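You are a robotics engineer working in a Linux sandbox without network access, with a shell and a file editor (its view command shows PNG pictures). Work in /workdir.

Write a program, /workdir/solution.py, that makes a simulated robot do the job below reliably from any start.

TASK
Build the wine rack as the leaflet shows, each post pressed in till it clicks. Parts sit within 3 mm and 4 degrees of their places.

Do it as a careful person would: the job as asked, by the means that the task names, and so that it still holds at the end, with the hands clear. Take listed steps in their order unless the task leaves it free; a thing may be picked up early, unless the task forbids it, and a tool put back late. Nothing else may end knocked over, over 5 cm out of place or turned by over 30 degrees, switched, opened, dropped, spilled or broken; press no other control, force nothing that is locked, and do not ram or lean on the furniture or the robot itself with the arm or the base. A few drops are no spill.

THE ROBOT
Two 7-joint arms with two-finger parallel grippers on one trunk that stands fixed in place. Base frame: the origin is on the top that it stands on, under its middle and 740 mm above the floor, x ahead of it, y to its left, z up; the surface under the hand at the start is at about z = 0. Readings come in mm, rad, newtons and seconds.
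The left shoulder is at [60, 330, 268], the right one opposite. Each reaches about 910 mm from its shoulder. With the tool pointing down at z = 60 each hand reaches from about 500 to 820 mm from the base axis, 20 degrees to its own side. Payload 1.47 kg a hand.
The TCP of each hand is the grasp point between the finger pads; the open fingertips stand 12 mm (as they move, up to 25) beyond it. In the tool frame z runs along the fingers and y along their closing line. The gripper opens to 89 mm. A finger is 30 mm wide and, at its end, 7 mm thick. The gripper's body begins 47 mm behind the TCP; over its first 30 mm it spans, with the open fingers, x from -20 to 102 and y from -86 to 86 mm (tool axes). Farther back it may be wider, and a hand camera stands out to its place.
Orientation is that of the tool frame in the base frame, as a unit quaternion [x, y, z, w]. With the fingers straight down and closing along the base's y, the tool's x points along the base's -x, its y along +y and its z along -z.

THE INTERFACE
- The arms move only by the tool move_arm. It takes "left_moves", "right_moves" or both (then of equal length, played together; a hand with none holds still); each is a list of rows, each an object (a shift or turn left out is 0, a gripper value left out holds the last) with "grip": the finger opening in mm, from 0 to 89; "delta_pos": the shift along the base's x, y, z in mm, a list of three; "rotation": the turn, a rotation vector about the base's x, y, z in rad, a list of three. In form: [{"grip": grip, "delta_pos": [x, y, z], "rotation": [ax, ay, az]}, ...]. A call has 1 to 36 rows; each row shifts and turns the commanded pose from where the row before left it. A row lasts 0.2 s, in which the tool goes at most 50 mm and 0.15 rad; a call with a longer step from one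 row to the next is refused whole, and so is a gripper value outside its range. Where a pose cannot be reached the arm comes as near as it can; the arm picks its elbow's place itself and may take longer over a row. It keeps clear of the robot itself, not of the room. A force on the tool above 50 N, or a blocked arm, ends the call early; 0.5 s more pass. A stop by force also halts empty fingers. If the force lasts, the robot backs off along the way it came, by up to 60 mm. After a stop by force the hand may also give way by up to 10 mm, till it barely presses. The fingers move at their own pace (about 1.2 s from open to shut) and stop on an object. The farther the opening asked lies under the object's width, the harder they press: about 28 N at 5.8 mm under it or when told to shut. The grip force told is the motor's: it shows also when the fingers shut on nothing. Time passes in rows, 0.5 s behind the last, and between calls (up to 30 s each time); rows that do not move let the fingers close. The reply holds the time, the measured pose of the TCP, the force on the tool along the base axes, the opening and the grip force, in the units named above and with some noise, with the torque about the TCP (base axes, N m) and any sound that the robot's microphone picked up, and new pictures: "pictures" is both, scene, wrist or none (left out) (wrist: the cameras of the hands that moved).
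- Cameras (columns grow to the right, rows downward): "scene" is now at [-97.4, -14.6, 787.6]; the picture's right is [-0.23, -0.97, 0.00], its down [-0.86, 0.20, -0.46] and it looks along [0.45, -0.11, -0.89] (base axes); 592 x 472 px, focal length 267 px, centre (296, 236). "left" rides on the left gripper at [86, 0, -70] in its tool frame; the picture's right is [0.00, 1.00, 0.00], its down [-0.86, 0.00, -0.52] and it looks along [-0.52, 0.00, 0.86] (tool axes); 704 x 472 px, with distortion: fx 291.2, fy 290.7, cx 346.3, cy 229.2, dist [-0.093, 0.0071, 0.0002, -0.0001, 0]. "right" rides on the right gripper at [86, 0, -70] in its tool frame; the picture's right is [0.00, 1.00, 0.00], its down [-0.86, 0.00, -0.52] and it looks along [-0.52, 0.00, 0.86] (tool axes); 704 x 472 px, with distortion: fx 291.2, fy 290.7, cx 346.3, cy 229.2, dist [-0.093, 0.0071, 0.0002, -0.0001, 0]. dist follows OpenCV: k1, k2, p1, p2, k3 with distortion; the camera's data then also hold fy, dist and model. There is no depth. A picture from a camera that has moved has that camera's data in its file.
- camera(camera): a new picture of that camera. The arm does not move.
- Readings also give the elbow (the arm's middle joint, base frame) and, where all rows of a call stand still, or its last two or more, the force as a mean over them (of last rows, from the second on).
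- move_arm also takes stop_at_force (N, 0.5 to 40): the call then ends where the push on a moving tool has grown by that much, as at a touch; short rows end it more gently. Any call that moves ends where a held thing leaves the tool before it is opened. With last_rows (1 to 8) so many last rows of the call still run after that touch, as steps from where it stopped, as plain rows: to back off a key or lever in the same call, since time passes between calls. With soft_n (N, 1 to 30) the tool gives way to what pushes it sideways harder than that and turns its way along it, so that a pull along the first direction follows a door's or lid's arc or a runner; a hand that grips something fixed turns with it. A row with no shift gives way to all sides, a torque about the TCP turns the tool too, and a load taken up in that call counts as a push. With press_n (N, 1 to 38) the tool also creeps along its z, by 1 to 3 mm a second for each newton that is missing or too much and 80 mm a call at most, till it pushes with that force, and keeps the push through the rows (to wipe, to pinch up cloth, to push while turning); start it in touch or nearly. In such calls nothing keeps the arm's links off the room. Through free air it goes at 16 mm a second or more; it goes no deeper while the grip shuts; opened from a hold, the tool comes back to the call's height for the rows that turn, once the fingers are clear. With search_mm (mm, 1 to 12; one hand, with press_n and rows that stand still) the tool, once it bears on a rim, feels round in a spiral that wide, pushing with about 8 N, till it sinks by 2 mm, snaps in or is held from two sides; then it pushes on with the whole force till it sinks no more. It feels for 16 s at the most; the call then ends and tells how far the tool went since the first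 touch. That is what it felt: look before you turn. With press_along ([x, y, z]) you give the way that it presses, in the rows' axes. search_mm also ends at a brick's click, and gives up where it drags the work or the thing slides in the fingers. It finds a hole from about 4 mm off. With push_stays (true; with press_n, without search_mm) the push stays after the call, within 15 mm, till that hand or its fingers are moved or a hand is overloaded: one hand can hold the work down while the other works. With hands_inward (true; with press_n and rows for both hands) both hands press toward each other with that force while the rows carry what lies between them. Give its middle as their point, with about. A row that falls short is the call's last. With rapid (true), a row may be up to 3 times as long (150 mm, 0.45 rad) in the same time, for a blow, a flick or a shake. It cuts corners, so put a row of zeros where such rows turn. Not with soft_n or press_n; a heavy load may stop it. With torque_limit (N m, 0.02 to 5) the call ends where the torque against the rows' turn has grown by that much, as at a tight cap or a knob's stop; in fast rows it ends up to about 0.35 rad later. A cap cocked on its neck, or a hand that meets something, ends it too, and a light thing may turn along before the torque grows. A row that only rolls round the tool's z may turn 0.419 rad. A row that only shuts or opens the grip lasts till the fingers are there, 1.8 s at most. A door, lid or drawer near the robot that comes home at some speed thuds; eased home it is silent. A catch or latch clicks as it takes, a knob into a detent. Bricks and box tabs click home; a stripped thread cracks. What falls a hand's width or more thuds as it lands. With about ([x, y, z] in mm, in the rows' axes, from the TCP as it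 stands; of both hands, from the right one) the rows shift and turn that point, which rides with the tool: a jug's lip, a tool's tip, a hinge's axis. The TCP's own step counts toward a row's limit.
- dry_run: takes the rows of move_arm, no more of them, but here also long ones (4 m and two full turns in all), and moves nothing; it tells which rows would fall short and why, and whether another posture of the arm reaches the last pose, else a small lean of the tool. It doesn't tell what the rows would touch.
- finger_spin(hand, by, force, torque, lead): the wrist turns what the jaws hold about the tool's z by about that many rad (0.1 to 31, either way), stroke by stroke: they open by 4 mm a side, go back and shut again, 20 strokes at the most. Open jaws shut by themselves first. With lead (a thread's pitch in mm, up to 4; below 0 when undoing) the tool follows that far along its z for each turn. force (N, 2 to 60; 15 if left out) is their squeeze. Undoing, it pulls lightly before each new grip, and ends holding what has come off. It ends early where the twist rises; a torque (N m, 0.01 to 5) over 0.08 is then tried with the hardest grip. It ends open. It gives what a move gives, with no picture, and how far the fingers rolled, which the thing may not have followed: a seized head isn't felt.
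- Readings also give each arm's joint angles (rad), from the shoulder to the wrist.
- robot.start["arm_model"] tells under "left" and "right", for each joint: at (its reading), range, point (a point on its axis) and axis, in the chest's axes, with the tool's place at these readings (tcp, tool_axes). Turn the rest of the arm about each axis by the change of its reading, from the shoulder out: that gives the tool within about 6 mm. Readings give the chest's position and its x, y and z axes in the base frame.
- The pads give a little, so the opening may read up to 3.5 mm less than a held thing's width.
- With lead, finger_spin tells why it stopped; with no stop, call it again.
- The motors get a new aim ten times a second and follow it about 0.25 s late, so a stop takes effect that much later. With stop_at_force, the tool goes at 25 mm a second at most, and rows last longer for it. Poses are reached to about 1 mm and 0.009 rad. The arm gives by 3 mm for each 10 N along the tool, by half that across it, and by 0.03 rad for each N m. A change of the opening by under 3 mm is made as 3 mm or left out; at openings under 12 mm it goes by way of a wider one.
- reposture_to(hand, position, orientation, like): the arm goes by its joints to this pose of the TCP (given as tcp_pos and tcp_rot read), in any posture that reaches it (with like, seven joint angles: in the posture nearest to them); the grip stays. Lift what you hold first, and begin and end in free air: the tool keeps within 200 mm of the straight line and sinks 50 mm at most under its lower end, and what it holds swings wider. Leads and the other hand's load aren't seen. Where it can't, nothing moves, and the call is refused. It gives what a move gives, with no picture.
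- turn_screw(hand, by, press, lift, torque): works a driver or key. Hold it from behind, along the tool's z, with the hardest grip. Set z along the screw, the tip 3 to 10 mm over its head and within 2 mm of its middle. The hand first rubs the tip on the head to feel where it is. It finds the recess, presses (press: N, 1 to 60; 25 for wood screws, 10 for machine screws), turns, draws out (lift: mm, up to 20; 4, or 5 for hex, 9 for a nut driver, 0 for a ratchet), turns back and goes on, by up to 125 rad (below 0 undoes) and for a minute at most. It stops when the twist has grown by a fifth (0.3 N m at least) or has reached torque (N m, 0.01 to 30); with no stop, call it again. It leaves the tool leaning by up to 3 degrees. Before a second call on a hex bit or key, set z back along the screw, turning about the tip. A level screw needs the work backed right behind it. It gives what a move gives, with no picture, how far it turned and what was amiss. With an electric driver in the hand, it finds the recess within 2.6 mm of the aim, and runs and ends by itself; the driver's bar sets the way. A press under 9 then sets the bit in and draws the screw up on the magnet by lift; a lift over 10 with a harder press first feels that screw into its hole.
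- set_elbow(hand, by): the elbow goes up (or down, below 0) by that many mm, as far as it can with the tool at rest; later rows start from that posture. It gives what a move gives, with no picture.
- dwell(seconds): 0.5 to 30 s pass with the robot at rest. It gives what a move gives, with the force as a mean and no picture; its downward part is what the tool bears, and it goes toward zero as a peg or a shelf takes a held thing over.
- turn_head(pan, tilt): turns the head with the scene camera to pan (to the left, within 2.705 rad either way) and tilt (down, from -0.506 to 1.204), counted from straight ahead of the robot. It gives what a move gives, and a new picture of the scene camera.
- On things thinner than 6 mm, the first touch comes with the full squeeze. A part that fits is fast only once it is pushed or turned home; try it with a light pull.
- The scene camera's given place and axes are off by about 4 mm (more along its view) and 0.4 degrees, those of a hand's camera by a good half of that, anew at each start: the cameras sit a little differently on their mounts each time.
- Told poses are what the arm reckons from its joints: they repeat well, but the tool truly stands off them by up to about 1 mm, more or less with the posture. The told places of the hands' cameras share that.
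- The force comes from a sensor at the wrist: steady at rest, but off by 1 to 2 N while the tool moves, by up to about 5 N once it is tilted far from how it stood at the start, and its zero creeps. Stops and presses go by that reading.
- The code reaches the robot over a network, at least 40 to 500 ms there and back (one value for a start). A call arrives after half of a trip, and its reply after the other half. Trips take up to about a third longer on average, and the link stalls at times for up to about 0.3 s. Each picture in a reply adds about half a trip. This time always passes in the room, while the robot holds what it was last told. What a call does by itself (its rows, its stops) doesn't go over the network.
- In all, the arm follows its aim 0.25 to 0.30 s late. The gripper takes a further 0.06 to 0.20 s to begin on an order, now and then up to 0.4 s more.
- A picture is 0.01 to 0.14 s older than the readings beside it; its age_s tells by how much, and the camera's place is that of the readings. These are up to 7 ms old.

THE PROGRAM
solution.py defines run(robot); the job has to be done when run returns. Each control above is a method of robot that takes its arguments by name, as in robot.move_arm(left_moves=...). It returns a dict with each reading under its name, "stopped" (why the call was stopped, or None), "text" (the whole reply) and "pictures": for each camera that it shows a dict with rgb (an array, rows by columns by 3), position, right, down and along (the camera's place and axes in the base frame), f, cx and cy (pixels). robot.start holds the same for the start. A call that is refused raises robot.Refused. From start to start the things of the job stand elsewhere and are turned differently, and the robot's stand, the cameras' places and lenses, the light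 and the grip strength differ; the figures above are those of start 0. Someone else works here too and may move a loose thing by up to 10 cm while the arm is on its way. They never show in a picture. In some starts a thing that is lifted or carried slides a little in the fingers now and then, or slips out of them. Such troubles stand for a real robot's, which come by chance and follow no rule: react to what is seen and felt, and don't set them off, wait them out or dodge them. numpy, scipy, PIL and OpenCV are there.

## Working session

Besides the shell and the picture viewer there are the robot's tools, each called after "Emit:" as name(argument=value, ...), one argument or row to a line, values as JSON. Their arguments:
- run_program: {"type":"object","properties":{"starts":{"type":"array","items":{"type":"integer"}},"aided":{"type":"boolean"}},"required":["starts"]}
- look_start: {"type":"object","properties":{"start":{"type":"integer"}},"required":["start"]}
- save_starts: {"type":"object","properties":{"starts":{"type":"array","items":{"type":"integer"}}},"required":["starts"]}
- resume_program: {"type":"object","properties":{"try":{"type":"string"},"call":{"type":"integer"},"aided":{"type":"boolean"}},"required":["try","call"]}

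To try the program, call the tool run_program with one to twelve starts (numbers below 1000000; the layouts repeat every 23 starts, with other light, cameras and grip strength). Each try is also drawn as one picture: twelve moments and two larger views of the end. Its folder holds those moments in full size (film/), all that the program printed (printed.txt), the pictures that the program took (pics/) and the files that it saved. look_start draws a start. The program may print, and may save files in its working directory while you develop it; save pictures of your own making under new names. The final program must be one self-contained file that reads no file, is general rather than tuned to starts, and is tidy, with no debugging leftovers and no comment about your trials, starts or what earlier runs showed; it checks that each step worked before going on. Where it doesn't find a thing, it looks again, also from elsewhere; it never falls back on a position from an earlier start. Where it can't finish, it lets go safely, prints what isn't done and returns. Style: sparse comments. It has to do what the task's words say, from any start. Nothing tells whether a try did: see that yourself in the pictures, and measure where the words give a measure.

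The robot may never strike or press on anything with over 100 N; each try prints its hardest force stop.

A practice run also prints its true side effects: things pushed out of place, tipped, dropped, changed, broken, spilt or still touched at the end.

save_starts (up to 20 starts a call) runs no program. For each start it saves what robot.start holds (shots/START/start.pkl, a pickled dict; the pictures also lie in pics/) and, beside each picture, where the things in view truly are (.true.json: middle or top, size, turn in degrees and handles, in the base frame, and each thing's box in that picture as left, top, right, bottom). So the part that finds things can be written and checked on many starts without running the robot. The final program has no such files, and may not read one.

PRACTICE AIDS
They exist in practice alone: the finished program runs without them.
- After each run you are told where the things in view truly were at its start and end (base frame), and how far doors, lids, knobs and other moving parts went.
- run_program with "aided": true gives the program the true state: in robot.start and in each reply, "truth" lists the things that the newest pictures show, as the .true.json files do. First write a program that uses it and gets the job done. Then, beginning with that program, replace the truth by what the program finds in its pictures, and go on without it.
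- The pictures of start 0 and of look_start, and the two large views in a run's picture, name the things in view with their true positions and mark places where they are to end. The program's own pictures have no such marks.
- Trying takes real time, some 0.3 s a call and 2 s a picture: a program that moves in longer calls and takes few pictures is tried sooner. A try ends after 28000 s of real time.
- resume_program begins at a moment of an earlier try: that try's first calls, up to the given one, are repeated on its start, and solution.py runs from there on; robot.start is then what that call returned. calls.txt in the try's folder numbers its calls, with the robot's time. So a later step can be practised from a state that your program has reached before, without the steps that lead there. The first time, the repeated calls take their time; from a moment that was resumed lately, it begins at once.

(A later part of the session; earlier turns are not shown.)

```bash
cd /workdir && cat src/e_arm.py src/f_rig.py
```

```text
from c_search import *  # DEV
from d_kin import *  # DEV


# ---------------------------------------------------------------- one arm

ALONG_Y = rotvec(EX * np.pi / 2)
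POLE = np.array([box([0, 0, 45], [52, 52, 47], round_=True), span((-45, 58), (-28, 28), (0, 175)),
                 span((-35, 35), (-28, 28), (0, 700)), span((-150, 35), (-70, 70), (690, 860))])
LIMBS = [(0, span((-50, 50), (-55, 65), (-112, 0))), (0, box([0, 38, 0], [52, 52, 90], ALONG_Y, True)),
         (1, span((-50, 50), (-46, 128), (0, 160))), (1, box([0, 0, 195], [46, 46, 55], round_=True)),
         (2, span((-42, 55), (-55, 70), (215, 315))), (2, box([52, -12, 293], [50, 50, 92], ALONG_Y, True)),
         (3, span((-68, 30), (-104, 52), (285, 410))), (3, box([-25, 0, 455], [46, 46, 60], round_=True)),
         (4, span((-65, 12), (-88, 52), (510, 680))), (5, span((-142, 15), (-55, 55), (590, 680)))]
JOINT_SWEEP = np.array([600, 650, 450, 550, 280, 300, 120])
REST_TURNS = np.linspace(0.5, 1.7, 4)


def lineage(node):
    return [node[0]] + (lineage(node[1]) if node[1] else [])


class Arm:
    """An arm's state, its solids and its ways through free air."""

    def __init__(self, name, start):
        self.name, self.side = name, 1 if name == "left" else -1
        chest = frame(start["chest position"], np.array(start["chest axes"]).T)
        self.kin = Kinematics(start["arm_model"][name], chest)
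        at_shoulder = frame(self.kin.shoulder)
        mirrored = at_shoulder @ np.diag([1, -self.side, 1, 1])  # the limbs are given for the right arm
        self.limbs = [(joint, placed(mirrored, solid[None])) for joint, solid in LIMBS]
        self.column = placed(at_shoulder, np.array([box([0, 0, -190], [65, 65, 80], round_=True),
                                                    span((-110, 0), (-30, 30), (-270, -200))]))
        self.sweep = placed(at_shoulder, box([0, 0, 55], [145, 145, 110], round_=True)[None])
        self.lens = Lens()
        self.held, self.grasp, self.in_hand = None, None, np.eye(4)
        self.read(start)
        self.aim, self.landings = self.pose, 1
        self.shunned, self.rest_turn = np.zeros((0, 7)), REST_TURNS[0]

    def read(self, reply):
        self.pose = frame(reply[self.name + "_tcp_pos"], Rotation.from_quat(reply[self.name + "_tcp_rot"]).as_matrix())
        self.q = np.array(reply[self.name + "_joint angles"], float)
        self.force = np.array(reply[self.name + "_force"], float)
        self.opening = max(float(reply[self.name + "_gripper_width"]), 0.0)
        if self.held:
            self.held.pose = self.pose @ self.in_hand

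    def take(self, part, grasp, in_hand=None):
        self.held, self.grasp, self.in_hand = part, grasp, inverse(grasp.pose) if in_hand is None else in_hand
        part.pose = self.pose @ self.in_hand

    def landed(self, goal):
        """Keeps track of the commanded pose, round which the tool lands with a little scatter."""
        shift, spin = gap_between(self.pose, goal)
        self.landings = self.landings + 1 if shift < 2 and spin < 0.02 else 1
        self.aim = twisted(goal, np.concatenate(step_between(goal, self.pose)) / min(self.landings, 6))

    def give(self, force):
        """The twist by which the arm yields to a force on the tool."""
        J = self.kin.jacobian(self.q)[1]
        return 0.115 * J @ J[:3].T @ force / np.repeat([1, 300], 3) + np.r_[0.26 * force, 0, 0, 0]

    def shun(self, posture):
        self.shunned = np.vstack([self.shunned, posture])

    def rest(self):
        """Elbow upright, hand out to the side, and the shoulder's hub turned away from the work."""
        return np.array([self.rest_turn, -0.12, -0.8 - self.rest_turn, 1.7, 0, 1.6, self.q[6].clip(-2.5, 2.5)])

    def is_parked(self):
        return gap_between(self.pose, self.kin.forward(self.rest()))[0] < 30 and abs(self.q[0] - self.rest_turn) < 0.3

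    def hub_room(self, turns, obstacles):
        """The gap round the hub, which stands out from the shoulder, at these angles of the first joint."""
        return clearance(placed(self.kin.links(np.outer(turns, np.eye(7)[0]))[:, 0], self.limbs[1][1]), obstacles, 20)

    def free_turns(self, obstacles):
        """The range of the first joint that the hub can sweep from its rest."""
        turns = np.linspace(self.kin.low[0], self.kin.high[0], 50)
        blocked = turns[self.hub_room(turns, obstacles) < 6]
        return (blocked[blocked < self.rest_turn].max(initial=-np.inf), blocked[blocked > self.rest_turn].min(initial=np.inf))

    def hand(self, opening=None):
        """The gripper's solids in the tool frame, with those of what it holds first."""
        load = placed(self.in_hand, self.held.shape.solids) if self.held else NO_SOLIDS
        return np.concatenate([load, gripper_solids(self.opening if opening is None else opening)])

    def solids_at(self, postures, hand):
        links = self.kin.links(postures)
        limbs = np.concatenate([placed(links[:, joint], solid) for joint, solid in self.limbs], 1)
        return limbs, placed(links[:, 6] @ self.kin.tool, hand)

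    def solids(self, posture=None, hand=None):
        limbs, hand = self.solids_at((self.q if posture is None else posture)[None], self.hand() if hand is None else hand)
        return np.concatenate([self.column, limbs[0], hand[0]])

    def own_room(self, limbs, hand, cap=30.0):
        far = np.concatenate([limbs[:, 8:], hand], 1)
        return np.min([clearance(far, self.column, cap + 9) - 9, clearance(far, limbs[:, :4], cap + 9) - 9,
                       clearance(hand[:, :-1], limbs[:, 4:9], cap) + 10], 0)

    def room(self, postures, hand, groups, cap=30.0):
        """Each posture's gaps to each group of obstacles and to the arm itself."""
        limbs, hand = self.solids_at(postures, hand)
        movers = np.concatenate([limbs[:, 1:], hand], 1)
        return np.stack([clearance(movers, group, cap) for group in groups] + [self.own_room(limbs, hand, cap)], 1)

    def berth(self, parked=False):
        """The space round this arm that the other one has to keep out of."""
        solids = self.solids(self.rest(), NO_SOLIDS) if parked else self.solids()
        return np.concatenate([grown(solids[:2], 10), grown(solids[2:10], 27), grown(solids[10:], 8)])

    def awkwardness(self, postures):
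        """Low for postures with the elbow up, the wrist unfolded and every joint far from its ends."""
        elbow = self.kin.links(postures)[..., 3, :, :] @ np.append(self.kin.points[3], 1)
        return (6 * np.maximum(0.45 - self.kin.slack(postures), 0) + np.maximum(500 - elbow[..., 2], 0) / 150
                + 4 * np.maximum(0.35 - postures[..., 5], 0) + 4 * np.maximum(0.75 - postures[..., 3], 0)
                + 0.25 * np.abs(postures[..., [2, 4]]).sum(-1))

    def stance(self, poses, hand, obstacles, near=None):
        """The best posture at the first pose from which the arm can follow the others, and its cost."""
        postures, (low, high) = self.kin.postures(poses[-1]), self.free_turns(obstacles)
        postures = postures[(self.kin.slack(postures) > 0.12) & (low < postures[:, 0]) & (postures[:, 0] < high)]
        if not len(postures):
            return None, np.inf
        travel = np.abs(postures - (self.q if near is None else near))
        cost = self.awkwardness(postures) + 0.25 * travel.max(1) + 0.05 * travel.sum(1)
        order = np.argsort(cost)
        for batch in (order[:12], order[12:200:4]):
            if not len(batch):
                break
            paths = self.kin.follow(postures[batch], poses[::-1])
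            good = (self.kin.slack(np.nan_to_num(paths, nan=9.0)) > 0.12).all(1)
            paths, batch = paths[good], batch[good]
            if not len(batch):
                continue
            ends = paths[:, [0, -1]].reshape(-1, 7)
            limbs, at_hand = self.solids_at(ends, hand)
            room = np.minimum(clearance(limbs[:, 1:], obstacles, 40), self.own_room(limbs, at_hand, 40)).reshape(-1, 2).min(1)
            agility = np.linalg.svd(self.kin.jacobian(paths)[1], compute_uv=False).min((1, 2))
            total = (cost[batch] + self.awkwardness(paths[:, -1]) - self.awkwardness(paths[:, 0]) / 2
                     + 30 * np.maximum(0.18 - agility, 0)
                     + np.where(room > 6, (40 - room) / 20, np.inf)
                     + 3 * (np.abs(paths[:, -1, None] - self.shunned).max(-1) < 0.4).sum(1))
            if np.isfinite(total.min()):
                return paths[total.argmin(), -1], total.min()
        return None, np.inf

    def route(self, goal, groups, random, direct=True):
        """Postures joined by straight lines in joint space that lead to the goal through free air."""
        hand, ends = self.hand(), np.array([self.q, goal])
        tight = np.minimum(self.room(ends, hand, groups) - 3, 18)

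        def advance(a, b):
            """How far the line from a toward b is free."""
            line = np.linspace(a, b, 2 + int(np.abs(b - a) @ JOINT_SWEEP / 25))
            away = np.abs(line[:, None] - ends) @ JOINT_SWEEP
            need = np.minimum((tight + 0.03 * np.maximum(away[..., None] - 60, 0)).min(1), 18)
            for k in range(1, len(line), 16):
                blocked = (self.room(line[k:k + 16], hand, groups, 20) < need[k:k + 16]).any(1)
                if blocked.any():
                    return line[max(k + blocked.argmax() - 2, 0)]
            return b

        def grow(tree, toward):
            parent = min(tree, key=lambda node: np.abs(node[0] - toward) @ JOINT_SWEEP)
            reached = advance(parent[0], toward)
            if reached is toward or np.abs(reached - parent[0]) @ JOINT_SWEEP > 70:
                tree.append((reached, parent))
                return reached
            return None

        if direct and advance(self.q, goal) is goal:
            return [goal]
        trees = [[(end, None)] for end in ends]
        for attempt, via in enumerate(self.detours(ends, random, direct)):
            reached = grow(trees[attempt % 2], via) if np.isfinite(via).all() else None
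            if reached is not None and grow(trees[1 - attempt % 2], reached) is reached:
                path = lineage(trees[0][-1])[::-1] + lineage(trees[1][-1])[1:]
                way, at = [], 0
                while at < len(path) - 1:
                    at = next(k for k in range(len(path) - 1, at, -1) if k == at + 1
                              or (at or k < len(path) - 1) and advance(path[at], path[k]) is path[k])
                    way.append(path[at])
                return way
        return None

    def detours(self, ends, random, plain):
        """Postures to try on the way, for each end in turn: first straight above it, then ever wilder ones."""
        poses = self.kin.forward(ends)
        ceiling = max(poses[:, 2, 3].max() + 60, 450)
        for lift in (80, 160, 260) if plain else ():
            for end, pose in zip(ends, poses):
                heights = np.linspace(0, min(lift, ceiling - pose[2, 3]), 8)
                via = self.kin.follow(end, [shifted(pose, height * EZ) for height in heights])[-1]
                yield via.clip(self.kin.low + 0.08, self.kin.high - 0.08)
        for attempt in range(900):
            via = np.average(ends, 0, random.random(2) + 1e-6) + (0.08 + attempt / 600) * random.normal(size=7)
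            via = via.clip(self.kin.low + 0.15, self.kin.high - 0.15)
            if self.kin.forward(via)[2, 3] < ceiling + attempt / 5:
                yield via

    def stride(self, goal):
        """The farthest posture toward the goal that the robot will go to along the straight joint line."""
        for share in (1, 0.5, 0.33, 0.2, 0.1):
            line = np.linspace(self.q, self.q + share * (goal - self.q), 13)
            points = self.kin.forward(line)[:, :3, 3]
            off = np.linalg.norm(points - np.linspace(points[0], points[-1], 13), axis=1).max()
            if off < 130 and points[:, 2].min() > points[[0, -1], 2].min() - 30 and np.abs(line[-1] - self.q).max() < 2.6:
                break
        return line[-1]


from e_arm import *  # DEV


# ---------------------------------------------------------------- the robot and what it knows of the table

class Setback(Exception):
    """A step did not go as planned."""


FLOOR = 45.0
UNSURVEYED = np.array([span((530, 1200), (-900, 900), (0, 420)), slab_below(150)[0]])


class Rig:
    def __init__(self, robot):
        self.robot = robot
        self.arms = [Arm(name, robot.start) for name in HANDS]
        self.parts, self.scenery = [], UNSURVEYED
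        self.random = np.random.default_rng(0)
        self.sounds, self.lost, self.clues = [], [], []
        self.rack_in_doubt = self.fell_short = False

    def lose(self, part):
        if part in self.parts:
            self.parts.remove(part)
            self.lost.append(part)
            self.clues.append(part.position)

    def other(self, arm):
        return self.arms[arm is self.arms[0]]

    def busy_arm(self):
        return next((arm for arm in self.arms if arm.held), None)

    def solids(self, without=()):
        """The solids of all parts that no hand holds."""
        skip = [*without, *(arm.held for arm in self.arms)]
        return np.concatenate([NO_SOLIDS] + [part.solids for part in self.parts if part not in skip])

    def obstacles(self, arm, without=(), parked=False):
        return np.concatenate([self.solids(without), self.scenery, POLE, slab_below(0), self.other(arm).berth(parked)])

    def call(self, control, **arguments):
        reply = getattr(self.robot, control)(**arguments)
        trace(control, arguments, reply)  # DEV
        self.text = [l for l in reply["text"].split("\n") if not l.startswith(("left_", "right_", "chest", "head", "clock", "left joints", "right joints"))]  # DEV
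        self.listen(reply)
        self.fell_short = "out of reach" in reply["text"]
        for arm in self.arms:
            arm.read(reply)
            if reply["stopped"] or self.fell_short or "press_n" in arguments:
                arm.aim, arm.landings = arm.pose, 1
        for arm in self.arms:
            if arm.held and arm.opening < 14:
                part, arm.held, self.rack_in_doubt = arm.held, None, True
                self.lose(part)
                raise Setback(f"the {part.kind} slipped out of the {arm.name} hand")
        if reply["stopped"] and (control == "reposture_to" or "blocked" in reply["stopped"]):
            self.rack_in_doubt = True
            raise Setback("an arm met something on its way")
        return reply

    def listen(self, reply):
        self.sounds += [line[6:].strip() for line in reply["text"].splitlines() if line.startswith("heard:")]

    def rows(self, arm, rows, **options):
        return self.call("move_arm", **{arm.name + "_moves": rows}, **options)

    def move(self, arm, goal, pace=40.0, **options):
        """A straight move of the tool at `pace` mm a row; tells whether a touch stopped it."""
        shift, spin = step_between(arm.aim, goal)
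        count = min(math.ceil(max(np.linalg.norm(shift) / pace, np.linalg.norm(spin) / 0.12, 1)), 36)
        arm.aim = goal
        reply = self.rows(arm, [{"delta_pos": (shift / count).tolist(), "rotation": (spin / count).tolist()}] * count, **options)
        if not reply["stopped"] and not self.fell_short and np.linalg.norm(arm.force) < 7:
            arm.landed(goal)
        return bool(reply["stopped"])

    def reach(self, arm, goal, pace=25.0, within=1.0):
        """A straight move through free air that has to arrive."""
        for _ in range(4):
            if self.move(arm, goal, pace) or self.fell_short:
                arm.shun(arm.q)
                raise Setback(f"the {arm.name} arm was held up")
            shift, spin = gap_between(arm.pose, goal)
            if shift < within and spin < within / 80:
                return
        if gap_between(arm.pose, goal)[0] > within + 2:
            raise Setback(f"the {arm.name} arm fell short")

    def grip(self, arm, opening):
        self.rows(arm, [{"grip": float(opening)}])

    def swing(self, arm, via):
        """Follows one straight line in joint space; tells whether the robot kept to it."""
        while True:
            step = arm.stride(via)
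            pose = arm.kin.forward(step)
            try:
                self.call("reposture_to", hand=arm.name, position=pose[:3, 3].tolist(), like=step.tolist(),
                          orientation=Rotation.from_matrix(pose[:3, :3]).as_quat().tolist())
            except self.robot.Refused as refusal:
                report("   REFUSED", show(pose), step, arm.q, refusal)  # DEV
                return False
            arm.landings = 2
            arm.landed(pose)
            if np.abs(arm.q - step).max() > 0.3:
                return False
            if np.allclose(step, via):
                return True

    def travel(self, arm, posture):
        """Takes the arm by its joints to the posture, around everything that is known."""
        groups = [np.concatenate([self.solids(), self.scenery, POLE, slab_below(0)]), self.other(arm).berth(), slab_below(FLOOR)]
        for attempt in range(6):
            way = arm.route(posture, groups, self.random, direct=attempt in (0, 1))
            if way is None:
                break
            if all(self.swing(arm, via) for via in way):
                return
            if gap_between(arm.pose, arm.kin.forward(posture))[0] < 5 and np.abs(arm.q - posture).max() < 0.6:
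                return
        arm.shun(posture)
        raise Setback(f"the {arm.name} arm found no free way")

    def go_to(self, arm, poses):
        """Travels to the handiest of these tool poses; tells whether any was in reach."""
        obstacles, hand = self.obstacles(arm), arm.hand()
        poses = np.array(poses)
        poses = poses[clearance(placed(poses, hand), obstacles) > 15]
        stances = [arm.stance([pose], hand, obstacles) for pose in poses]
        posture, cost = min(stances, key=lambda stance: stance[1], default=(None, np.inf))
        if posture is not None:
            self.travel(arm, posture)
        return posture is not None

    def park(self, arm):
        if not arm.is_parked():
            self.travel(arm, arm.rest())

    def look(self, arm):
        reply = self.robot.camera(camera=arm.name)
        self.listen(reply)
        picture = reply["pictures"][arm.name]
        view = View(picture, arm.lens, arm.pose, arm.opening)
        view.blockers = np.concatenate([arm.solids()[:11], self.other(arm).solids(), POLE])
        keep_picture(self, arm, picture, view, reply)  # DEV
        return view
```

```bash
cd /workdir && cat src/g_lookout.py src/h_plan.py
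```

```text
from f_rig import *  # DEV


# ---------------------------------------------------------------- keeping track of the parts

STOCK = {"base": 1, "holder": 2, "neck rail": 3, "bottle rail": 3, "top bar": 2, "post": 8}
STATIONS = [(330, 150, -90, 0.3), (240, 110, 180, 0.3), (470, 200, 180, 0.45),
            (430, 540, -150, 0.45), (300, 660, -90, 0.4), (130, 600, 180, 0.35)]
MORE_STATIONS = [(420, 60, 0, 0.3), (400, 340, 90, 0.3), (250, 560, 0, 0.3), (0, 620, -90, 0.3), (130, 130, -135, 0.2)]
LIKELY, CERTAIN = 0.5, 0.65
UPRIGHT = stiffness([20, 20, 1.5], [2e-4, 2e-4, 0.3])


def camera_at(eye, yaw, lean):
    pose = tool_down(eye, yaw, lean)
    return shifted(pose, -pose[:3, :3] @ [86, 0, -70])


def learn_whites(views):
    for lens in {view.lens for view in views}:
        colours = np.concatenate([view.table_colours() for view in views if view.lens is lens])
        for tolerance in (0.15, 0.05, 0.02):
            tone = tones(colours, np.median(colours, 0))
            colours = colours[(np.abs(tone[:, 1:]) < tolerance).all(1)]
        lens.white = np.median(colours, 0)


def stocked_holder(pose, views):
    """A holder and its posts, the way round in which the views show them."""
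    ways = [[Part("holder", way)] + [Part("post", way @ frame([x, 0, 42])) for x in HOLDER_SOCKETS]
            for way in (pose, pose @ frame([0, 56, 0]) @ turn(EZ, np.pi))]
    return max(ways, key=lambda parts: sum(tint(post.shape, post.pose, views, NO_SOLIDS) for post in parts[1:]))


class Lookout(Rig):
    def __init__(self, robot):
        super().__init__(robot)
        self.rack, self.table = {}, ANYWHERE

    def loose(self):
        taken = [*self.rack.values(), *(arm.held for arm in self.arms)]
        return [part for part in self.parts if part not in taken and part.kind != "holder"]

    def on_rack(self, part):
        local = apply(inverse(self.rack[0].pose), part.position)
        return local[2] > 8 and (np.abs(local[:2]) < SHAPES["base"].half[:2]).all()

    def missing(self):
        return [kind for kind, count in STOCK.items() for _ in range(count - sum(p.kind == kind for p in self.parts))]

    def screens(self, *parts):
        """What may hide these parts from a camera."""
        return np.concatenate([NO_SOLIDS] + [grown(part.solids, -0.5) for part in self.parts if part not in parts])

    def tour(self, stations):
        views = []
        for arm in (arm for arm in self.arms if not arm.held):
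            self.park(self.other(arm))
            self.grip(arm, 89)
            for x, y, yaw, lean in stations:
                for height in (400, 520):
                    if self.go_to(arm, [camera_at([x, arm.side * y, height], arm.side * math.radians(yaw), lean)]):
                        views.append(self.look(arm))
                        break
        return views

    def views_round(self, spot):
        views = []
        for arm in sorted(self.arms, key=lambda arm: -arm.side * spot[1]):
            if arm.held or len(views) > 2:
                continue
            self.park(self.other(arm))
            self.grip(arm, 89)
            for bearing in np.arange(4) * np.pi / 2:
                poses = [camera_at([spot[0] - reach * math.cos(yaw), spot[1] - reach * math.sin(yaw), height], yaw, lean)
                         for yaw in bearing + np.array([-0.4, 0, 0.4])
                         for reach, height, lean in ((140, 340, -0.1), (120, 470, 0.1))]
                if self.go_to(arm, poses):
                    views.append(self.look(arm))
        return views

    def survey(self):
        for arm in self.arms:
            self.move(arm, tool_down([min(arm.pose[0, 3], 400), arm.pose[1, 3], 330], 0))
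        self.take_stock(self.tour(STATIONS))
        self.search()

    def take_stock(self, views):
        learn_whites(views)
        ground = Cloud(views, [-150, -950, 0], [950, 950, 0])
        self.table = find_table(ground)
        leaflet = find_leaflet(ground, self.table, self.random)
        cloud = Cloud(views, [*self.table[0], 10], [*self.table[1], 25], leaflet_solids(leaflet), self.table)
        self.parts, axes = [], {}
        for kind in self.missing()[:-STOCK["post"]]:
            axis = locate(kind, cloud, self.random)
            if axis is None:
                continue
            fit, _ = identify(kind, axis, views, self.screens())
            if kind == "holder":
                self.parts += stocked_holder(fit.pose, views)
            else:
                self.parts.append(Part(kind, fit.pose, fit.prior))
                axes[self.parts[-1]] = axis
        calibrate(self.parts, views, self.screens)
        for part in list(self.parts):
            if part in axes:
                fit, score = identify(part.kind, axes[part], views, self.screens(part))
            else:
                near = best_views(views, part.pose, self.screens(part))
                fit = Fit(part.shape, part.pose, near, self.screens(part))
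                score = credit(part.shape, fit, near, self.screens(part))
            part.pose, part.prior = fit.pose, fit.prior
            part.score = score  # DEV
            if score < CERTAIN and part.kind != "holder":
                self.lose(part)
        calibrate(self.parts, views, self.screens)
        self.rack = {0: part for part in self.parts if part.kind == "base"}
        beyond = span((self.table[1, 0], 1500), (-1500, 1500), (0, 330))
        self.scenery = np.concatenate([leaflet_solids(leaflet, views, self.screens()), [beyond]])

    def search(self):
        """Looks for what is missing: where it was last known to be, then all over the table."""
        if self.rack and self.rack_in_doubt:
            self.search_round(self.rack[0].position)
        while self.missing() and self.clues:
            self.search_round(self.clues.pop(0))
        self.clues = []
        if self.missing():
            self.review(self.tour(STATIONS + MORE_STATIONS), *self.table, 85)

    def search_round(self, spot):
        low, high = np.maximum(spot[:2] - 240, self.table[0]), np.minimum(spot[:2] + 240, self.table[1])
        self.review(self.views_round(spot), low, high, 80 + max([30] + [part.position[2] for part in self.rack.values()]))

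    def review(self, views, low, high, top):
        """Checks the known parts between two corners, and takes in what else lies there."""
        if not views:
            return
        if self.rack:
            self.rack_in_doubt = not (self.follow_rack(best_views(views, self.rack[0].pose, NO_SOLIDS)) or self.find_rack(views))
        for part in self.loose():
            if (part.position[:2] > low).all() and (part.position[:2] < high).all() and not self.confirm(part, views):
                self.lose(part)
        known = np.concatenate([self.solids(), self.scenery[:-1]])
        cloud = Cloud(views, [*low, 5], [*high, top], known, self.table)
        for kind in self.missing():
            for _ in range(4):
                axis = locate(kind, cloud, self.random, leaning=True)
                if axis is None:
                    break
                fit, score = identify(kind, axis, views, self.screens(), leaning=True)
                if score > LIKELY and sunk(SHAPES[kind], fit.pose, self.solids()) < 6:
                    self.take_in(kind, fit)
                    break

    def take_in(self, kind, fit):
        """Adds a part that has turned up, as the nearest lost one of its kind if there is one."""
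        part = min((part for part in self.lost if part.kind == kind),
                   key=lambda part: gap_between(part.pose, fit.pose)[0], default=Part(kind, fit.pose))
        part.pose, part.prior = fit.pose, fit.prior
        self.lost = [other for other in self.lost if other is not part]
        self.parts.append(part)
        if kind == "base":
            self.rack = {0: part}

    def confirm(self, part, views):
        """Refines a loose part's pose; False if the views ought to show it and don't."""
        screens = self.screens(part)
        views = best_views(views, part.pose, screens)
        fit = Fit(part.shape, part.pose, views, screens, part.prior)
        if fit.seen < 40:
            return True
        if fit.support < 0.75:
            fit = fit_sliding(part.shape, part.pose, views, screens, part.prior)
        score = credit(part.shape, fit, views, screens)
        report("    confirm", part.kind, show(fit.pose), fit.pose[:3, 3] - part.position, fit.support, score, fit.seen)  # DEV
        if score > LIKELY:
            shift, spin = step_between(part.pose, fit.pose)
            roll = part.pose[:3, 2] * (part.pose[:3, 2] @ spin) * (part.kind == "post")
            part.pose = twisted(part.pose, np.r_[shift, spin - roll])
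        return score > LIKELY

    def follow_rack(self, views, start=None):
        """Moves what is built, as one piece, to where the views show it; False if they don't."""
        origin, built = self.rack[0].pose, list(self.rack.values())
        shape = joined([part.shape for part in built], [inverse(origin) @ part.pose for part in built])
        guess = resting_poses("base", origin if start is None else start)[0]
        fit = Fit(shape, guess, views, self.screens(*built), UPRIGHT, (4.0, 2.0, 1.0))
        if fit.support < CERTAIN:
            wider = Fit(shape, guess, views, self.screens(*built), UPRIGHT, (14.0, *WIDE_REACH))
            fit = max(fit, wider, key=lambda fit: fit.support)
        report("    rack", fit.pose[:3, 3] - origin[:3, 3], np.degrees(heading(inverse(origin) @ fit.pose)), fit.support, fit.seen)  # DEV
        if fit.seen < 40:
            return start is None
        if fit.support > LIKELY:
            for part in built + [part for part in self.loose() if self.on_rack(part)]:
                part.pose = fit.pose @ inverse(origin) @ part.pose
        return fit.support > LIKELY

    def find_rack(self, views):
        """Finds the rack again after it was shifted."""
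        origin = self.rack[0].pose
        cloud = Cloud(views, [*(origin[:2, 3] - 280), 15], [*(origin[:2, 3] + 280), 15], NO_SOLIDS, self.table)
        axis = locate("base", cloud, self.random)
        if axis is None:
            return False
        way = resting_poses("base", axis)[0]
        way = way if way[:3, 0] @ origin[:3, 0] > 0 else way @ turn(EZ, np.pi)
        return any(self.follow_rack(views, way @ frame([x, y, 0])) for x in (0, -18, 18) for y in (0, -18, 18))
from g_lookout import *  # DEV


# ---------------------------------------------------------------- choosing parts, hands and grasps

HOVER = 110.0
DOWNWARD = turn(EY, np.pi)
Grasp = collections.namedtuple("Grasp", "pose width cost")
Hold = collections.namedtuple("Hold", "arm grasp tool opening posture cost")


@functools.cache
def symmetries(kind):
    count = 12 if kind == "post" else 2
    return np.array([turn(EZ, 2 * np.pi * k / count) for k in range(count)])


@functools.cache
def grasps(kind):
    """Tool poses in the part's frame, but for its symmetries, the handiest first."""
    found = []
    if kind == "post":
        for (height, extra), pitch in itertools.product(((20, 0), (8, 1), (-20, 2)), range(-180, 180, 15)):
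            for back in (0, 19) if 25 < abs(pitch) < 155 else (0,):
                pose = frame(height * EZ) @ turn(EY, math.radians(pitch)) @ DOWNWARD @ frame(-back * EZ)
                found.append(Grasp(pose, WIDTH, extra + abs(pitch) / 9 + (pitch > 0) / 4 + back / 40))
    else:
        height, middle = (18.0, 7) if kind == "top bar" else (RAIL_HEIGHT, 0)
        alongs = (0, 25, -25, 45, -45) if kind == "top bar" else (0, 25, -25, 55, -55, 90, -90)
        for along, roll, pitch in itertools.product(alongs, range(4), (0, 15, -15, 30, -30, 45, -45, 60, -60)):
            width, depth = (height, WIDTH) if roll % 2 else (WIDTH, height)
            for short in (-3, 6, 11) if kind == "top bar" else (6, 13):
                angle = math.radians(pitch)
                centre = depth / 2 - short - 25 * math.cos(angle) - 15 * abs(math.sin(angle))
                pose = (frame([along, 0, middle]) @ turn(EX, roll * np.pi / 2) @ frame(-centre * EZ)
                        @ turn(EY, angle) @ DOWNWARD)
                found.append(Grasp(pose, width, (along / 40) ** 2 + abs(pitch) / 15 + short / 8 + (depth - short < 10) + 0.5))
    own = SHAPES[kind].solids
    return sorted((grasp for grasp in found if clearance(placed(grasp.pose, gripper_solids(grasp.width + 3))[None], own)[0] > 0.5),
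                  key=lambda grasp: grasp.cost)


def way_out(tool):
    """Upward as far as that goes without a finger crossing the part."""
    return unit(EZ - tool[..., :3, 1] * tool[..., 2, 1, None])


def closing_hand(width, opening):
    return np.concatenate([gripper_solids(opening), gripper_solids(width)[:6]])


def elbow_room(tools, hand, obstacles):
    """The least gap round the hand on its way down to each of these poses."""
    room, out = np.full(len(tools), 10.0), way_out(tools)
    for height in (0, 25, 55, HOVER):
        open_ = room > 0
        moved = tools[open_]
        moved[:, :3, 3] += height * out[open_]
        room[open_] = np.minimum(room[open_], clearance(placed(moved, hand), obstacles, 10))
    return room


class Planner(Lookout):
    def __init__(self, robot):
        super().__init__(robot)
        self.grudges = collections.Counter()

    def hold(self, arm, kind, pose, grasp, without=(), tilt=0.65):
        """The cheapest way for this hand to be at this grasp of a part in this pose, if there is one."""
        tools = pose @ symmetries(kind) @ grasp.pose
        tools = tools[(tools[:, 2, 2] < 0.1) & (np.abs(tools[:, 2, 1]) < tilt)]
        if not len(tools):
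            return None
        obstacles = self.obstacles(arm, without, parked=True)
        costs, openings = np.full(len(tools), np.inf), np.zeros(len(tools))
        for spare in (22, 13, 7):
            todo = costs > (22 - spare) / 10
            room = elbow_room(tools[todo], closing_hand(grasp.width, grasp.width + spare), obstacles)
            cost = np.full(len(tools), np.inf)
            cost[todo] = np.where(room > 2.5, (10 - room) / 6 + (22 - spare) / 10, np.inf)
            openings[cost < costs], costs = grasp.width + spare, np.minimum(cost, costs)
        holds = []
        for tool, opening, cost in zip(tools, openings, costs):
            if np.isfinite(cost):
                path = [shifted(tool, height * way_out(tool)) for height in np.linspace(HOVER, 0, 4)]
                posture, effort = arm.stance(path, gripper_solids(opening), obstacles)
                if posture is not None:
                    holds.append(Hold(arm, grasp, tool, opening, posture, cost + effort))
        return min(holds, key=lambda hold: hold.cost, default=None)

    def seat_hold(self, arm, kind, seat, grasp, without=()):
        return self.hold(arm, kind, seat, grasp, without, tilt=0.12)

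    def preference(self, part, arm):
        """Parts that hem in a rail come first."""
        rails = [rail.solids for rail in self.loose() if rail.kind in RAILS and rail is not part]
        hems = 70 - clearance(part.solids[None], np.concatenate([NO_SOLIDS, *rails]), 70)[0]
        return self.grudges[part, arm] - hems / 15 + 1.5 * (not self.other(arm).is_parked())

    def turn_of(self, part):
        """What lies on the rack is taken first; of each kind of rail the outermost is kept for the top."""
        middle = np.mean([other.first_seen[1] for other in self.parts])
        peers = [other for other in self.parts if other.kind == part.kind]
        outermost = max(peers, key=lambda other: (other.catches is False, abs(other.first_seen[1] - middle)))
        return self.grudges[part] // 3 + (part.kind in RAILS and part is outermost) - 3 * self.on_rack(part)

    def plan_fetch(self, parts, seat):
        """One of these parts and a hold on it from which it can be seated, directly or by way of the other hand."""
        for _, group in itertools.groupby(sorted(parts, key=self.turn_of), self.turn_of):
            group = list(group)
            liking = {(part, arm): self.preference(part, arm) for part in group for arm in self.arms}
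            choice = self.plan_direct(group[0].kind, seat, group, liking) or self.plan_relay(group[0].kind, seat, group, liking)
            if choice:
                return choice
        return None

    def plan_direct(self, kind, seat, parts, liking):
        best, least = None, np.inf
        for grasp, arm in itertools.product(grasps(kind), self.arms):
            takers = [part for part in parts if grasp.cost + liking[part, arm] + 3 < least]
            put = takers and self.seat_hold(arm, kind, seat, grasp, parts)
            for part in takers if put else ():
                cost = grasp.cost + liking[part, arm] + put.cost + self.grudges[part, arm, id(grasp)]
                take = cost + 1.5 < least and self.hold(arm, kind, part.pose, grasp, [part])
                if take and cost + take.cost < least:
                    best, least = (part, take), cost + take.cost
        return best

    def plan_relay(self, kind, seat, parts, liking):
        takes = []
        for grasp in grasps(kind):
            off_middle = abs(grasp.pose[:3, 3] @ (EZ if kind == "post" else EX))
            for part, arm in liking if off_middle > 15 and len(takes) < 12 else ():
                take = self.hold(arm, kind, part.pose, grasp, [part])
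                if take:
                    takes.append((take.cost + grasp.cost / 2 + liking[part, arm] + self.grudges[part, arm, id(grasp)], part, take))
        for _, part, take in sorted(takes, key=lambda option: option[0]):
            if self.plan_meeting(take.arm, part, take.grasp, seat):
                return part, take
        return None

    def plan_meeting(self, giver, part, given, seat):
        """Holds in mid-air for both hands, the taker's being one from which the part can be seated."""
        taker, kind, tries = self.other(giver), part.kind, 0
        giving = np.concatenate([placed(given.pose @ frame(-back * EZ), closing_hand(given.width, given.width + 22))
                                 for back in (0, 30)])
        for grasp in grasps(kind):
            poses = symmetries(kind) @ grasp.pose
            hand = closing_hand(grasp.width, grasp.width + 22)
            room = np.min([clearance(placed(poses @ frame(-back * EZ), hand), giving, 12) for back in (0, 30, 70)], 0)
            if room.max() < 6 or not self.seat_hold(taker, kind, seat, grasp, [part]):
                continue
            for pose in poses[room >= 6][np.argsort(-room[room >= 6])[:3]]:
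                meeting = self.meeting_place(giver, part, given, Grasp(pose, grasp.width, grasp.cost))
                if meeting:
                    return meeting
            tries += 1
            if tries > 5:
                break
        return None

    def meeting_place(self, giver, part, given, taken):
        arms, both = (giver, self.other(giver)), (given, taken)
        turns = Rotation.random(600, random_state=self.random).as_matrix()
        fit = sum((turns @ grasp.pose[:3, 2]) @ [0.2, -arm.side, -0.5] for arm, grasp in zip(arms, both))
        spots = lattice([280, 380, 470], np.arange(-280, 281, 70), [200, 290, 400])
        near_rack = np.maximum(330 - np.linalg.norm((spots - self.rack[0].position)[:, :2], axis=1), 0)
        spot_costs = near_rack / 60 + spots[:, 2] / 150 + np.abs(spots[:, 1]) / 250
        options = sorted((spot_cost - 2 * fit[k], tuple(spot), k) for spot, spot_cost in zip(spots, spot_costs)
                         for k in np.argsort(-fit)[:10])
        obstacles = [np.concatenate([self.obstacles(arm, [part], parked=True), grown(self.other(arm).sweep, 25), slab_below(FLOOR + 30)])
                     for arm in arms]
        meetings = []
        for cost, spot, k in options[:300]:
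            pose, holds = frame(spot, turns[k]), []
            for arm, grasp, around in zip(arms, both, obstacles):
                path = pose @ grasp.pose @ np.array([frame(-back * EZ) for back in (70, 35, 0)])
                hand = gripper_solids(grasp.width + 22)
                if clearance(np.concatenate([placed(path, hand), placed(np.array([pose] * 3), part.shape.solids)], 1), around).min() < 25:
                    break
                posture, effort = arm.stance(path, hand, around)
                if posture is None:
                    break
                holds.append(Hold(arm, grasp, path[-1], grasp.width + 22, posture, effort))
            if len(holds) == 2 and clearance(giver.solids(holds[0].posture)[None, :12], arms[1].solids(holds[1].posture))[0] >= 30:
                meetings.append((cost + holds[0].cost + holds[1].cost, holds))
            if len(meetings) == 8:
                break
        return min(meetings, key=lambda meeting: meeting[0])[1] if meetings else None
```

```bash
cd /workdir && cat tmp/vs.py; cat src/z_dev.py; ls runs/023_start110/pics | tail -80 | head -80 | tr '\n' ' '; awk '/^STEP 13/{f=1} f' runs/023_start110/trace.txt | cut -c1-220 | sed -n 150,230p
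```

```text
from dv import *
def shotview(run,n):
    S=shots(run); s=min(S,key=lambda s:abs(s['n']-n)); v=mkview(s,{}); v.lens.error=s['error']; return v,s
if __name__=='__main__':
    run=sys.argv[1]; ims=[]; k=float(os.environ.get('K',1))
    for n in sys.argv[2:]:
        v,s=shotview(run,int(n)); P=[Part(k_,p) for k_,p,h in s['parts']]; print(s['n'],s['path'],show(s['pose']))
        im=draw(v,P,k=2,rot=False) if not os.environ.get('RAW') else cv2.resize(np.array(Image.open(s['path']).convert('RGB')),None,fx=2,fy=2,interpolation=cv2.INTER_CUBIC)
        ims.append(cv2.resize(im,None,fx=k/2,fy=k/2,interpolation=cv2.INTER_AREA))
    save(ims,2 if k<=1.2 else 1)
import pickle, time  # DEV
np.set_printoptions(precision=2, suppress=True, linewidth=200)  # DEV
SHOTS, CALLS, T0, TRACE = [], [0], time.time(), open("trace.txt", "w")  # DEV


def trace(control, arguments, reply):  # DEV
    CALLS[0] += 1  # DEV
    h = arguments.get("hand") or ("left" if "left_moves" in arguments else "right")  # DEV
    rows = arguments.get(h + "_moves", [])  # DEV
    opts = {k: v for k, v in arguments.items() if k not in ("hand", "position", "orientation", "like", "left_moves", "right_moves")}  # DEV
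    extra = [l for l in reply["text"].split("\n") if not l.startswith(("left_", "right_", "chest", "head", "clock", "left joints", "right joints"))]  # DEV
    what = "rep dq %.2f" % np.abs(np.array(arguments["like"]) - reply[h + "_joint angles"]).max() if "like" in arguments else "%d rows %s %s" % (len(rows), np.round(np.sum([r.get("delta_pos", [0, 0, 0]) for r in rows], 0), 1), rows[0].get("grip", "") if rows else "")  # DEV
    TRACE.write("   #%d t=%.0f/%.0f %s %s %s -> %s F%s w%.1f %s" % (CALLS[0], reply["clock"], time.time() - T0, h, what, opts or "", reply[h + "_tcp_pos"], reply[h + "_force"], reply[h + "_gripper_width"], extra or "") + "\n"); TRACE.flush()  # DEV


def keep_picture(rig, arm, picture, view, reply):  # DEV
    CALLS[0] += 1  # DEV
    meta = {k: v for k, v in picture.items() if k != "rgb"}  # DEV
    view.number = CALLS[0]  # DEV
    SHOTS.append(dict(n=CALLS[0], truth=reply.get("truth"), hand=arm.name, meta=meta, pose=arm.pose, opening=arm.opening, blockers=view.blockers, error=arm.lens.error, parts=[(p.kind, p.pose, p is arm.held) for p in rig.parts]))  # DEV
    pickle.dump(SHOTS, open("shots.pkl", "wb"))  # DEV


def show(T):  # DEV
    return np.r_[T[:3, 3], np.degrees(Rotation.from_matrix(T[:3, :3]).as_euler("ZYX"))]  # DEV


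def report(*words):  # DEV
    TRACE.write(" ".join(str(round(w, 2) if isinstance(w, float) else w) for w in words) + "\n"); TRACE.flush()  # DEV
633_left.json 633_left.png 637_left.json 637_left.png 639_left.json 639_left.png 642_left.json 642_left.png 646_left.json 646_left.png 651_right.json 651_right.png 653_right.json 653_right.png 655_right.json 655_right.png 657_right.json 657_right.png 659_right.json 659_right.png 666_left.json 666_left.png 668_left.json 668_left.png 670_left.json 670_left.png 672_left.json 672_left.png 674_left.json 674_left.png 676_left.json 676_left.png 679_left.json 679_left.png 681_left.json 681_left.png 684_left.json 684_left.png 688_left.json 688_left.png 693_right.json 693_right.png 695_right.json 695_right.png 697_right.json 697_right.png 700_right.json 700_right.png 702_right.json 702_right.png 708_left.json 708_left.png 710_left.json 710_left.png 712_left.json 712_left.png 714_left.json 714_left.png 716_left.json 716_left.png 718_left.json 718_left.png 721_left.json 721_left.png 723_left.json 723_left.png 726_left.json 726_left.png 730_left.json 730_left.png 736_right.json 736_right.png 738_right.json 738_right.png 740_right.json 740_right.png 742_right.json 742_right.png 744_right.json 744_right.png    #520 t=846/1040 left rep dq 0.05  -> [329.9, 87.9, 308.0] F[-0.3, -0.1, 0.6] w88.8 
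   #522 t=849/1043 left rep dq 0.09  -> [177.7, 110.4, 307.2] F[-0.3, 0.8, 0.5] w88.8 
   #524 t=851/1045 left rep dq 0.02  -> [423.2, 199.8, 299.4] F[-0.7, 0.6, -0.1] w88.8 
   #526 t=854/1048 left rep dq 0.01  -> [388.7, 516.8, 299.6] F[-0.1, 0.7, 0.6] w88.8 
   #528 t=856/1050 left rep dq 0.02  -> [299.3, 607.8, 302.1] F[0.3, 0.4, 0.1] w88.8 
   #530 t=860/1053 left rep dq 0.04  -> [73.3, 599.9, 305.1] F[0.0, 0.5, 0.2] w88.8 
   #532 t=863/1056 left rep dq 0.01  -> [394.9, 514.9, 350.0] F[0.1, 0.2, 0.5] w88.8 
   #533 t=864/1057 left rep dq 0.01  -> [479.8, 59.7, 308.1] F[0.0, 0.2, -0.2] w88.8 
   #535 t=868/1060 left rep dq 0.01  -> [400.3, 400.6, 307.5] F[-0.3, 0.5, 0.2] w88.8 
   #537 t=872/1064 left rep dq 0.05  -> [362.9, 481.3, 302.2] F[0.2, 0.4, -0.1] w88.8 
   #538 t=876/1066 left rep dq 0.01  -> [311.6, 559.8, 308.1] F[-0.3, 0.5, 0.1] w88.8 
   #540 t=879/1069 left rep dq 0.02  -> [133.5, 605.7, 358.7] F[-0.6, 0.3, 0.2] w88.8 
   #541 t=881/1070 left rep dq 0.08  -> [-0.6, 558.4, 387.5] F[0.4, 0.5, 0.1] w88.8 
   #542 t=883/1071 left rep dq 0.07  -> [0.1, 558.6, 307.5] F[-0.5, 0.5, 0.7] w88.8 
   #544 t=885/1073 left rep dq 0.07  -> [-0.2, 558.8, 449.6] F[0.2, 0.7, 0.4] w88.8 
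   #545 t=888/1076 left rep dq 0.02  -> [357.9, 649.0, 351.4] F[0.0, -0.1, 0.2] w88.8 
   #546 t=889/1076 right 1 rows [0 0 0] 89.0  -> [357.6, -648.7, 351.4] F[-0.6, 0.5, 0.5] w88.8 
   #547 t=892/1078 right rep dq 0.03  -> [329.9, -88.1, 308.1] F[0.5, 0.5, 1.0] w88.8 
   #549 t=894/1080 right rep dq 0.09  -> [178.5, -110.4, 306.9] F[-0.5, 0.6, 0.9] w88.8 
   #551 t=897/1082 right rep dq 0.02  -> [423.6, -200.1, 299.7] F[-0.3, 0.3, 1.5] w88.8 
   #553 t=900/1084 right rep dq 0.02  -> [389.4, -515.8, 299.1] F[0.0, 0.1, 1.6] w88.8 
   #555 t=902/1087 right rep dq 0.03  -> [300.5, -606.9, 301.8] F[1.0, 0.3, 1.2] w88.8 
SETBACK the right arm found no free way
   #557 t=909/1095 right 4 rows [ 0.4  0.8 78. ]   -> [300.4, -607.9, 379.6] F[1.2, 0.4, 1.2] w88.8 
   #558 t=911/1097 right rep dq 0.06  -> [357.6, -649.0, 352.0] F[-0.7, 0.6, 0.8] w88.8 
   #559 t=912/1097 left 1 rows [0 0 0] 89.0  -> [357.7, 649.1, 351.3] F[-0.3, 0.4, 0.0] w88.8 
   #560 t=914/1099 left rep dq 0.04  -> [458.5, 345.2, 332.7] F[0.0, 0.2, 0.3] w88.8 
   #561 t=917/1100 left rep dq 0.01  -> [329.9, 88.3, 307.4] F[-0.4, 0.2, 0.2] w88.8 
   #563 t=920/1102 left rep dq 0.09  -> [178.4, 110.1, 308.0] F[-0.3, 0.3, 0.4] w88.8 
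   #565 t=922/1105 left rep dq 0.02  -> [423.0, 199.9, 299.7] F[-0.2, 0.9, 0.5] w88.8 
   #567 t=924/1107 left rep dq 0.01  -> [388.9, 516.4, 299.6] F[0.1, 0.2, 0.4] w88.8 
   #569 t=927/1109 left rep dq 0.02  -> [300.3, 608.1, 301.8] F[-0.3, 0.1, 0.3] w88.8 
   #571 t=931/1113 left rep dq 0.04  -> [73.1, 599.4, 304.5] F[-0.3, 0.5, 0.4] w88.8 
   #573 t=933/1115 left rep dq 0.02  -> [397.1, 512.0, 350.6] F[-0.2, 0.2, 0.2] w88.8 
   #574 t=935/1116 left rep dq 0.01  -> [481.9, 61.1, 307.5] F[-0.5, 0.1, 0.0] w88.8 
   #576 t=938/1119 left rep dq 0.00  -> [400.5, 400.4, 307.2] F[-0.3, 0.6, 0.1] w88.8 
   #578 t=943/1122 left rep dq 0.01  -> [362.6, 482.8, 301.8] F[-0.2, -0.2, -0.4] w88.8 
   #579 t=946/1124 left rep dq 0.05  -> [311.5, 559.4, 307.9] F[-0.1, 0.2, 0.2] w88.8 
   #581 t=949/1127 left rep dq 0.03  -> [134.2, 604.7, 357.9] F[-0.3, 0.3, 0.0] w88.8 
   #582 t=952/1128 left rep dq 0.07  -> [-0.3, 558.3, 387.7] F[0.0, 0.4, 0.7] w88.8 
   #583 t=953/1129 left rep dq 0.07  -> [0.3, 558.5, 307.1] F[-0.5, 0.5, 0.5] w88.8 
   #585 t=955/1132 left rep dq 0.07  -> [0.2, 558.7, 450.3] F[-0.4, -0.7, 0.2] w88.8 
   #586 t=959/1134 left rep dq 0.04  -> [357.0, 648.6, 351.6] F[-0.4, 0.7, 0.0] w88.8 
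   #587 t=960/1135 right 1 rows [0 0 0] 89.0  -> [357.5, -649.2, 351.4] F[-0.8, 0.3, 0.9] w88.8 
   #588 t=962/1137 right rep dq 0.02  -> [328.8, -88.6, 307.0] F[0.6, 0.3, 1.1] w88.8 
   #590 t=964/1139 right rep dq 0.09  -> [178.4, -110.1, 307.1] F[-0.3, 0.3, 1.2] w88.8 
   #592 t=967/1142 right rep dq 0.01  -> [423.1, -200.7, 299.0] F[-0.5, 0.0, 1.3] w88.8 
   #594 t=969/1144 right rep dq 0.02  -> [388.6, -517.1, 299.2] F[0.4, 0.5, 1.8] w88.8 
   #596 t=972/1146 right rep dq 0.03  -> [300.0, -608.3, 301.6] F[0.9, 0.1, 1.3] w88.8 
SETBACK the right arm found no free way
   #598 t=978/1155 right 4 rows [-0.2 -0.2 78.1]   -> [299.4, -608.1, 379.9] F[0.8, 0.2, 1.3] w88.8 
   #599 t=980/1156 right rep dq 0.05  -> [357.2, -649.6, 351.9] F[-1.1, -0.6, 0.7] w88.8 
   #600 t=981/1156 left 1 rows [0 0 0] 89.0  -> [357.0, 648.6, 351.5] F[-0.3, 0.0, 0.3] w88.8 
   #601 t=983/1158 left rep dq 0.04  -> [458.0, 345.4, 332.6] F[-0.7, 0.3, 0.2] w88.8 
   #602 t=986/1159 left rep dq 0.01  -> [329.6, 87.8, 307.5] F[-0.3, 0.3, 0.4] w88.8 
   #604 t=988/1162 left rep dq 0.09  -> [178.6, 109.9, 307.2] F[-0.4, 0.6, 0.6] w88.8 
   #606 t=991/1164 left rep dq 0.01  -> [423.4, 200.0, 298.9] F[0.4, 0.5, 0.0] w88.8 
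   #608 t=993/1167 left rep dq 0.01  -> [389.3, 516.5, 299.9] F[-0.2, 0.7, 0.7] w88.8 
   #610 t=996/1169 left rep dq 0.02  -> [299.8, 607.8, 302.3] F[-0.4, 0.3, 0.3] w88.8 
   #612 t=999/1172 left rep dq 0.04  -> [73.7, 600.3, 304.6] F[-0.1, 0.6, 0.3] w88.8 
   #614 t=1002/1174 left rep dq 0.01  -> [395.2, 514.4, 350.3] F[0.1, 0.3, -0.1] w88.8 
   #615 t=1004/1175 left rep dq 0.01  -> [479.4, 59.7, 307.4] F[-0.4, 0.3, -0.2] w88.8 
   #617 t=1007/1178 left rep dq 0.00  -> [400.8, 400.2, 307.5] F[0.0, 0.3, 0.0] w88.8 
   #619 t=1012/1182 left rep dq 0.01  -> [363.1, 481.5, 301.4] F[-0.2, 0.3, -0.3] w88.8 
   #620 t=1015/1184 left rep dq 0.03  -> [311.4, 559.7, 307.4] F[0.1, 0.4, -0.4] w88.8 
   #622 t=1018/1187 left rep dq 0.02  -> [133.6, 605.6, 358.2] F[0.0, 0.3, 0.6] w88.8 
   #623 t=1021/1188 left rep dq 0.07  -> [0.1, 558.6, 387.6] F[0.0, 0.6, 0.3] w88.8 
   #624 t=1022/1189 left rep dq 0.07  -> [0.0, 558.5, 307.6] F[-0.3, 0.4, 0.2] w88.8 
   #626 t=1024/1191 left rep dq 0.07  -> [-0.7, 558.7, 450.3] F[0.1, 0.4, 0.3] w88.8 
   #627 t=1028/1193 left rep dq 0.05  -> [357.4, 649.0, 352.3] F[-0.4, 0.3, 0.0] w88.8 
   #628 t=1028/1194 right 1 rows [0 0 0] 89.0  -> [357.5, -649.0, 351.3] F[-1.0, 0.0, 0.7] w88.8 
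   #629 t=1031/1195 right rep dq 0.02  -> [329.3, -88.5, 307.4] F[0.4, 0.3, 1.5] w88.8 
   #631 t=1033/1198 right rep dq 0.09  -> [178.8, -110.3, 307.4] F[-0.9, 0.2, 1.4] w88.8 
   #633 t=1036/1200 right rep dq 0.01  -> [422.9, -200.5, 299.2] F[-0.7, 0.1, 1.6] w88.8 
   #635 t=1039/1202 right rep dq 0.02  -> [389.7, -515.2, 299.3] F[-0.2, 0.0, 1.5] w88.8 
   #637 t=1041/1205 right rep dq 0.04  -> [299.5, -607.3, 301.9] F[0.6, -0.1, 1.3] w88.8 
SETBACK the right arm found no free way
   #639 t=1047/1213 right 4 rows [-0.3  0.5 78. ]   -> [299.5, -607.4, 379.4] F[0.4, 0.1, 1.0] w88.8 
   #640 t=1049/1214 right rep dq 0.07  -> [357.6, -649.4, 352.1] F[-1.1, 0.2, 0.9] w88.8 
   #641 t=1050/1214 left 1 rows [0 0 0] 89.0  -> [357.3, 648.8, 352.0] F[-0.2, 0.3, -0.5] w88.8 
   #642 t=1053/1216 left rep dq 0.03  -> [458.3, 344.6, 330.2] F[-0.5, 0.4, 0.2] w88.8 
```

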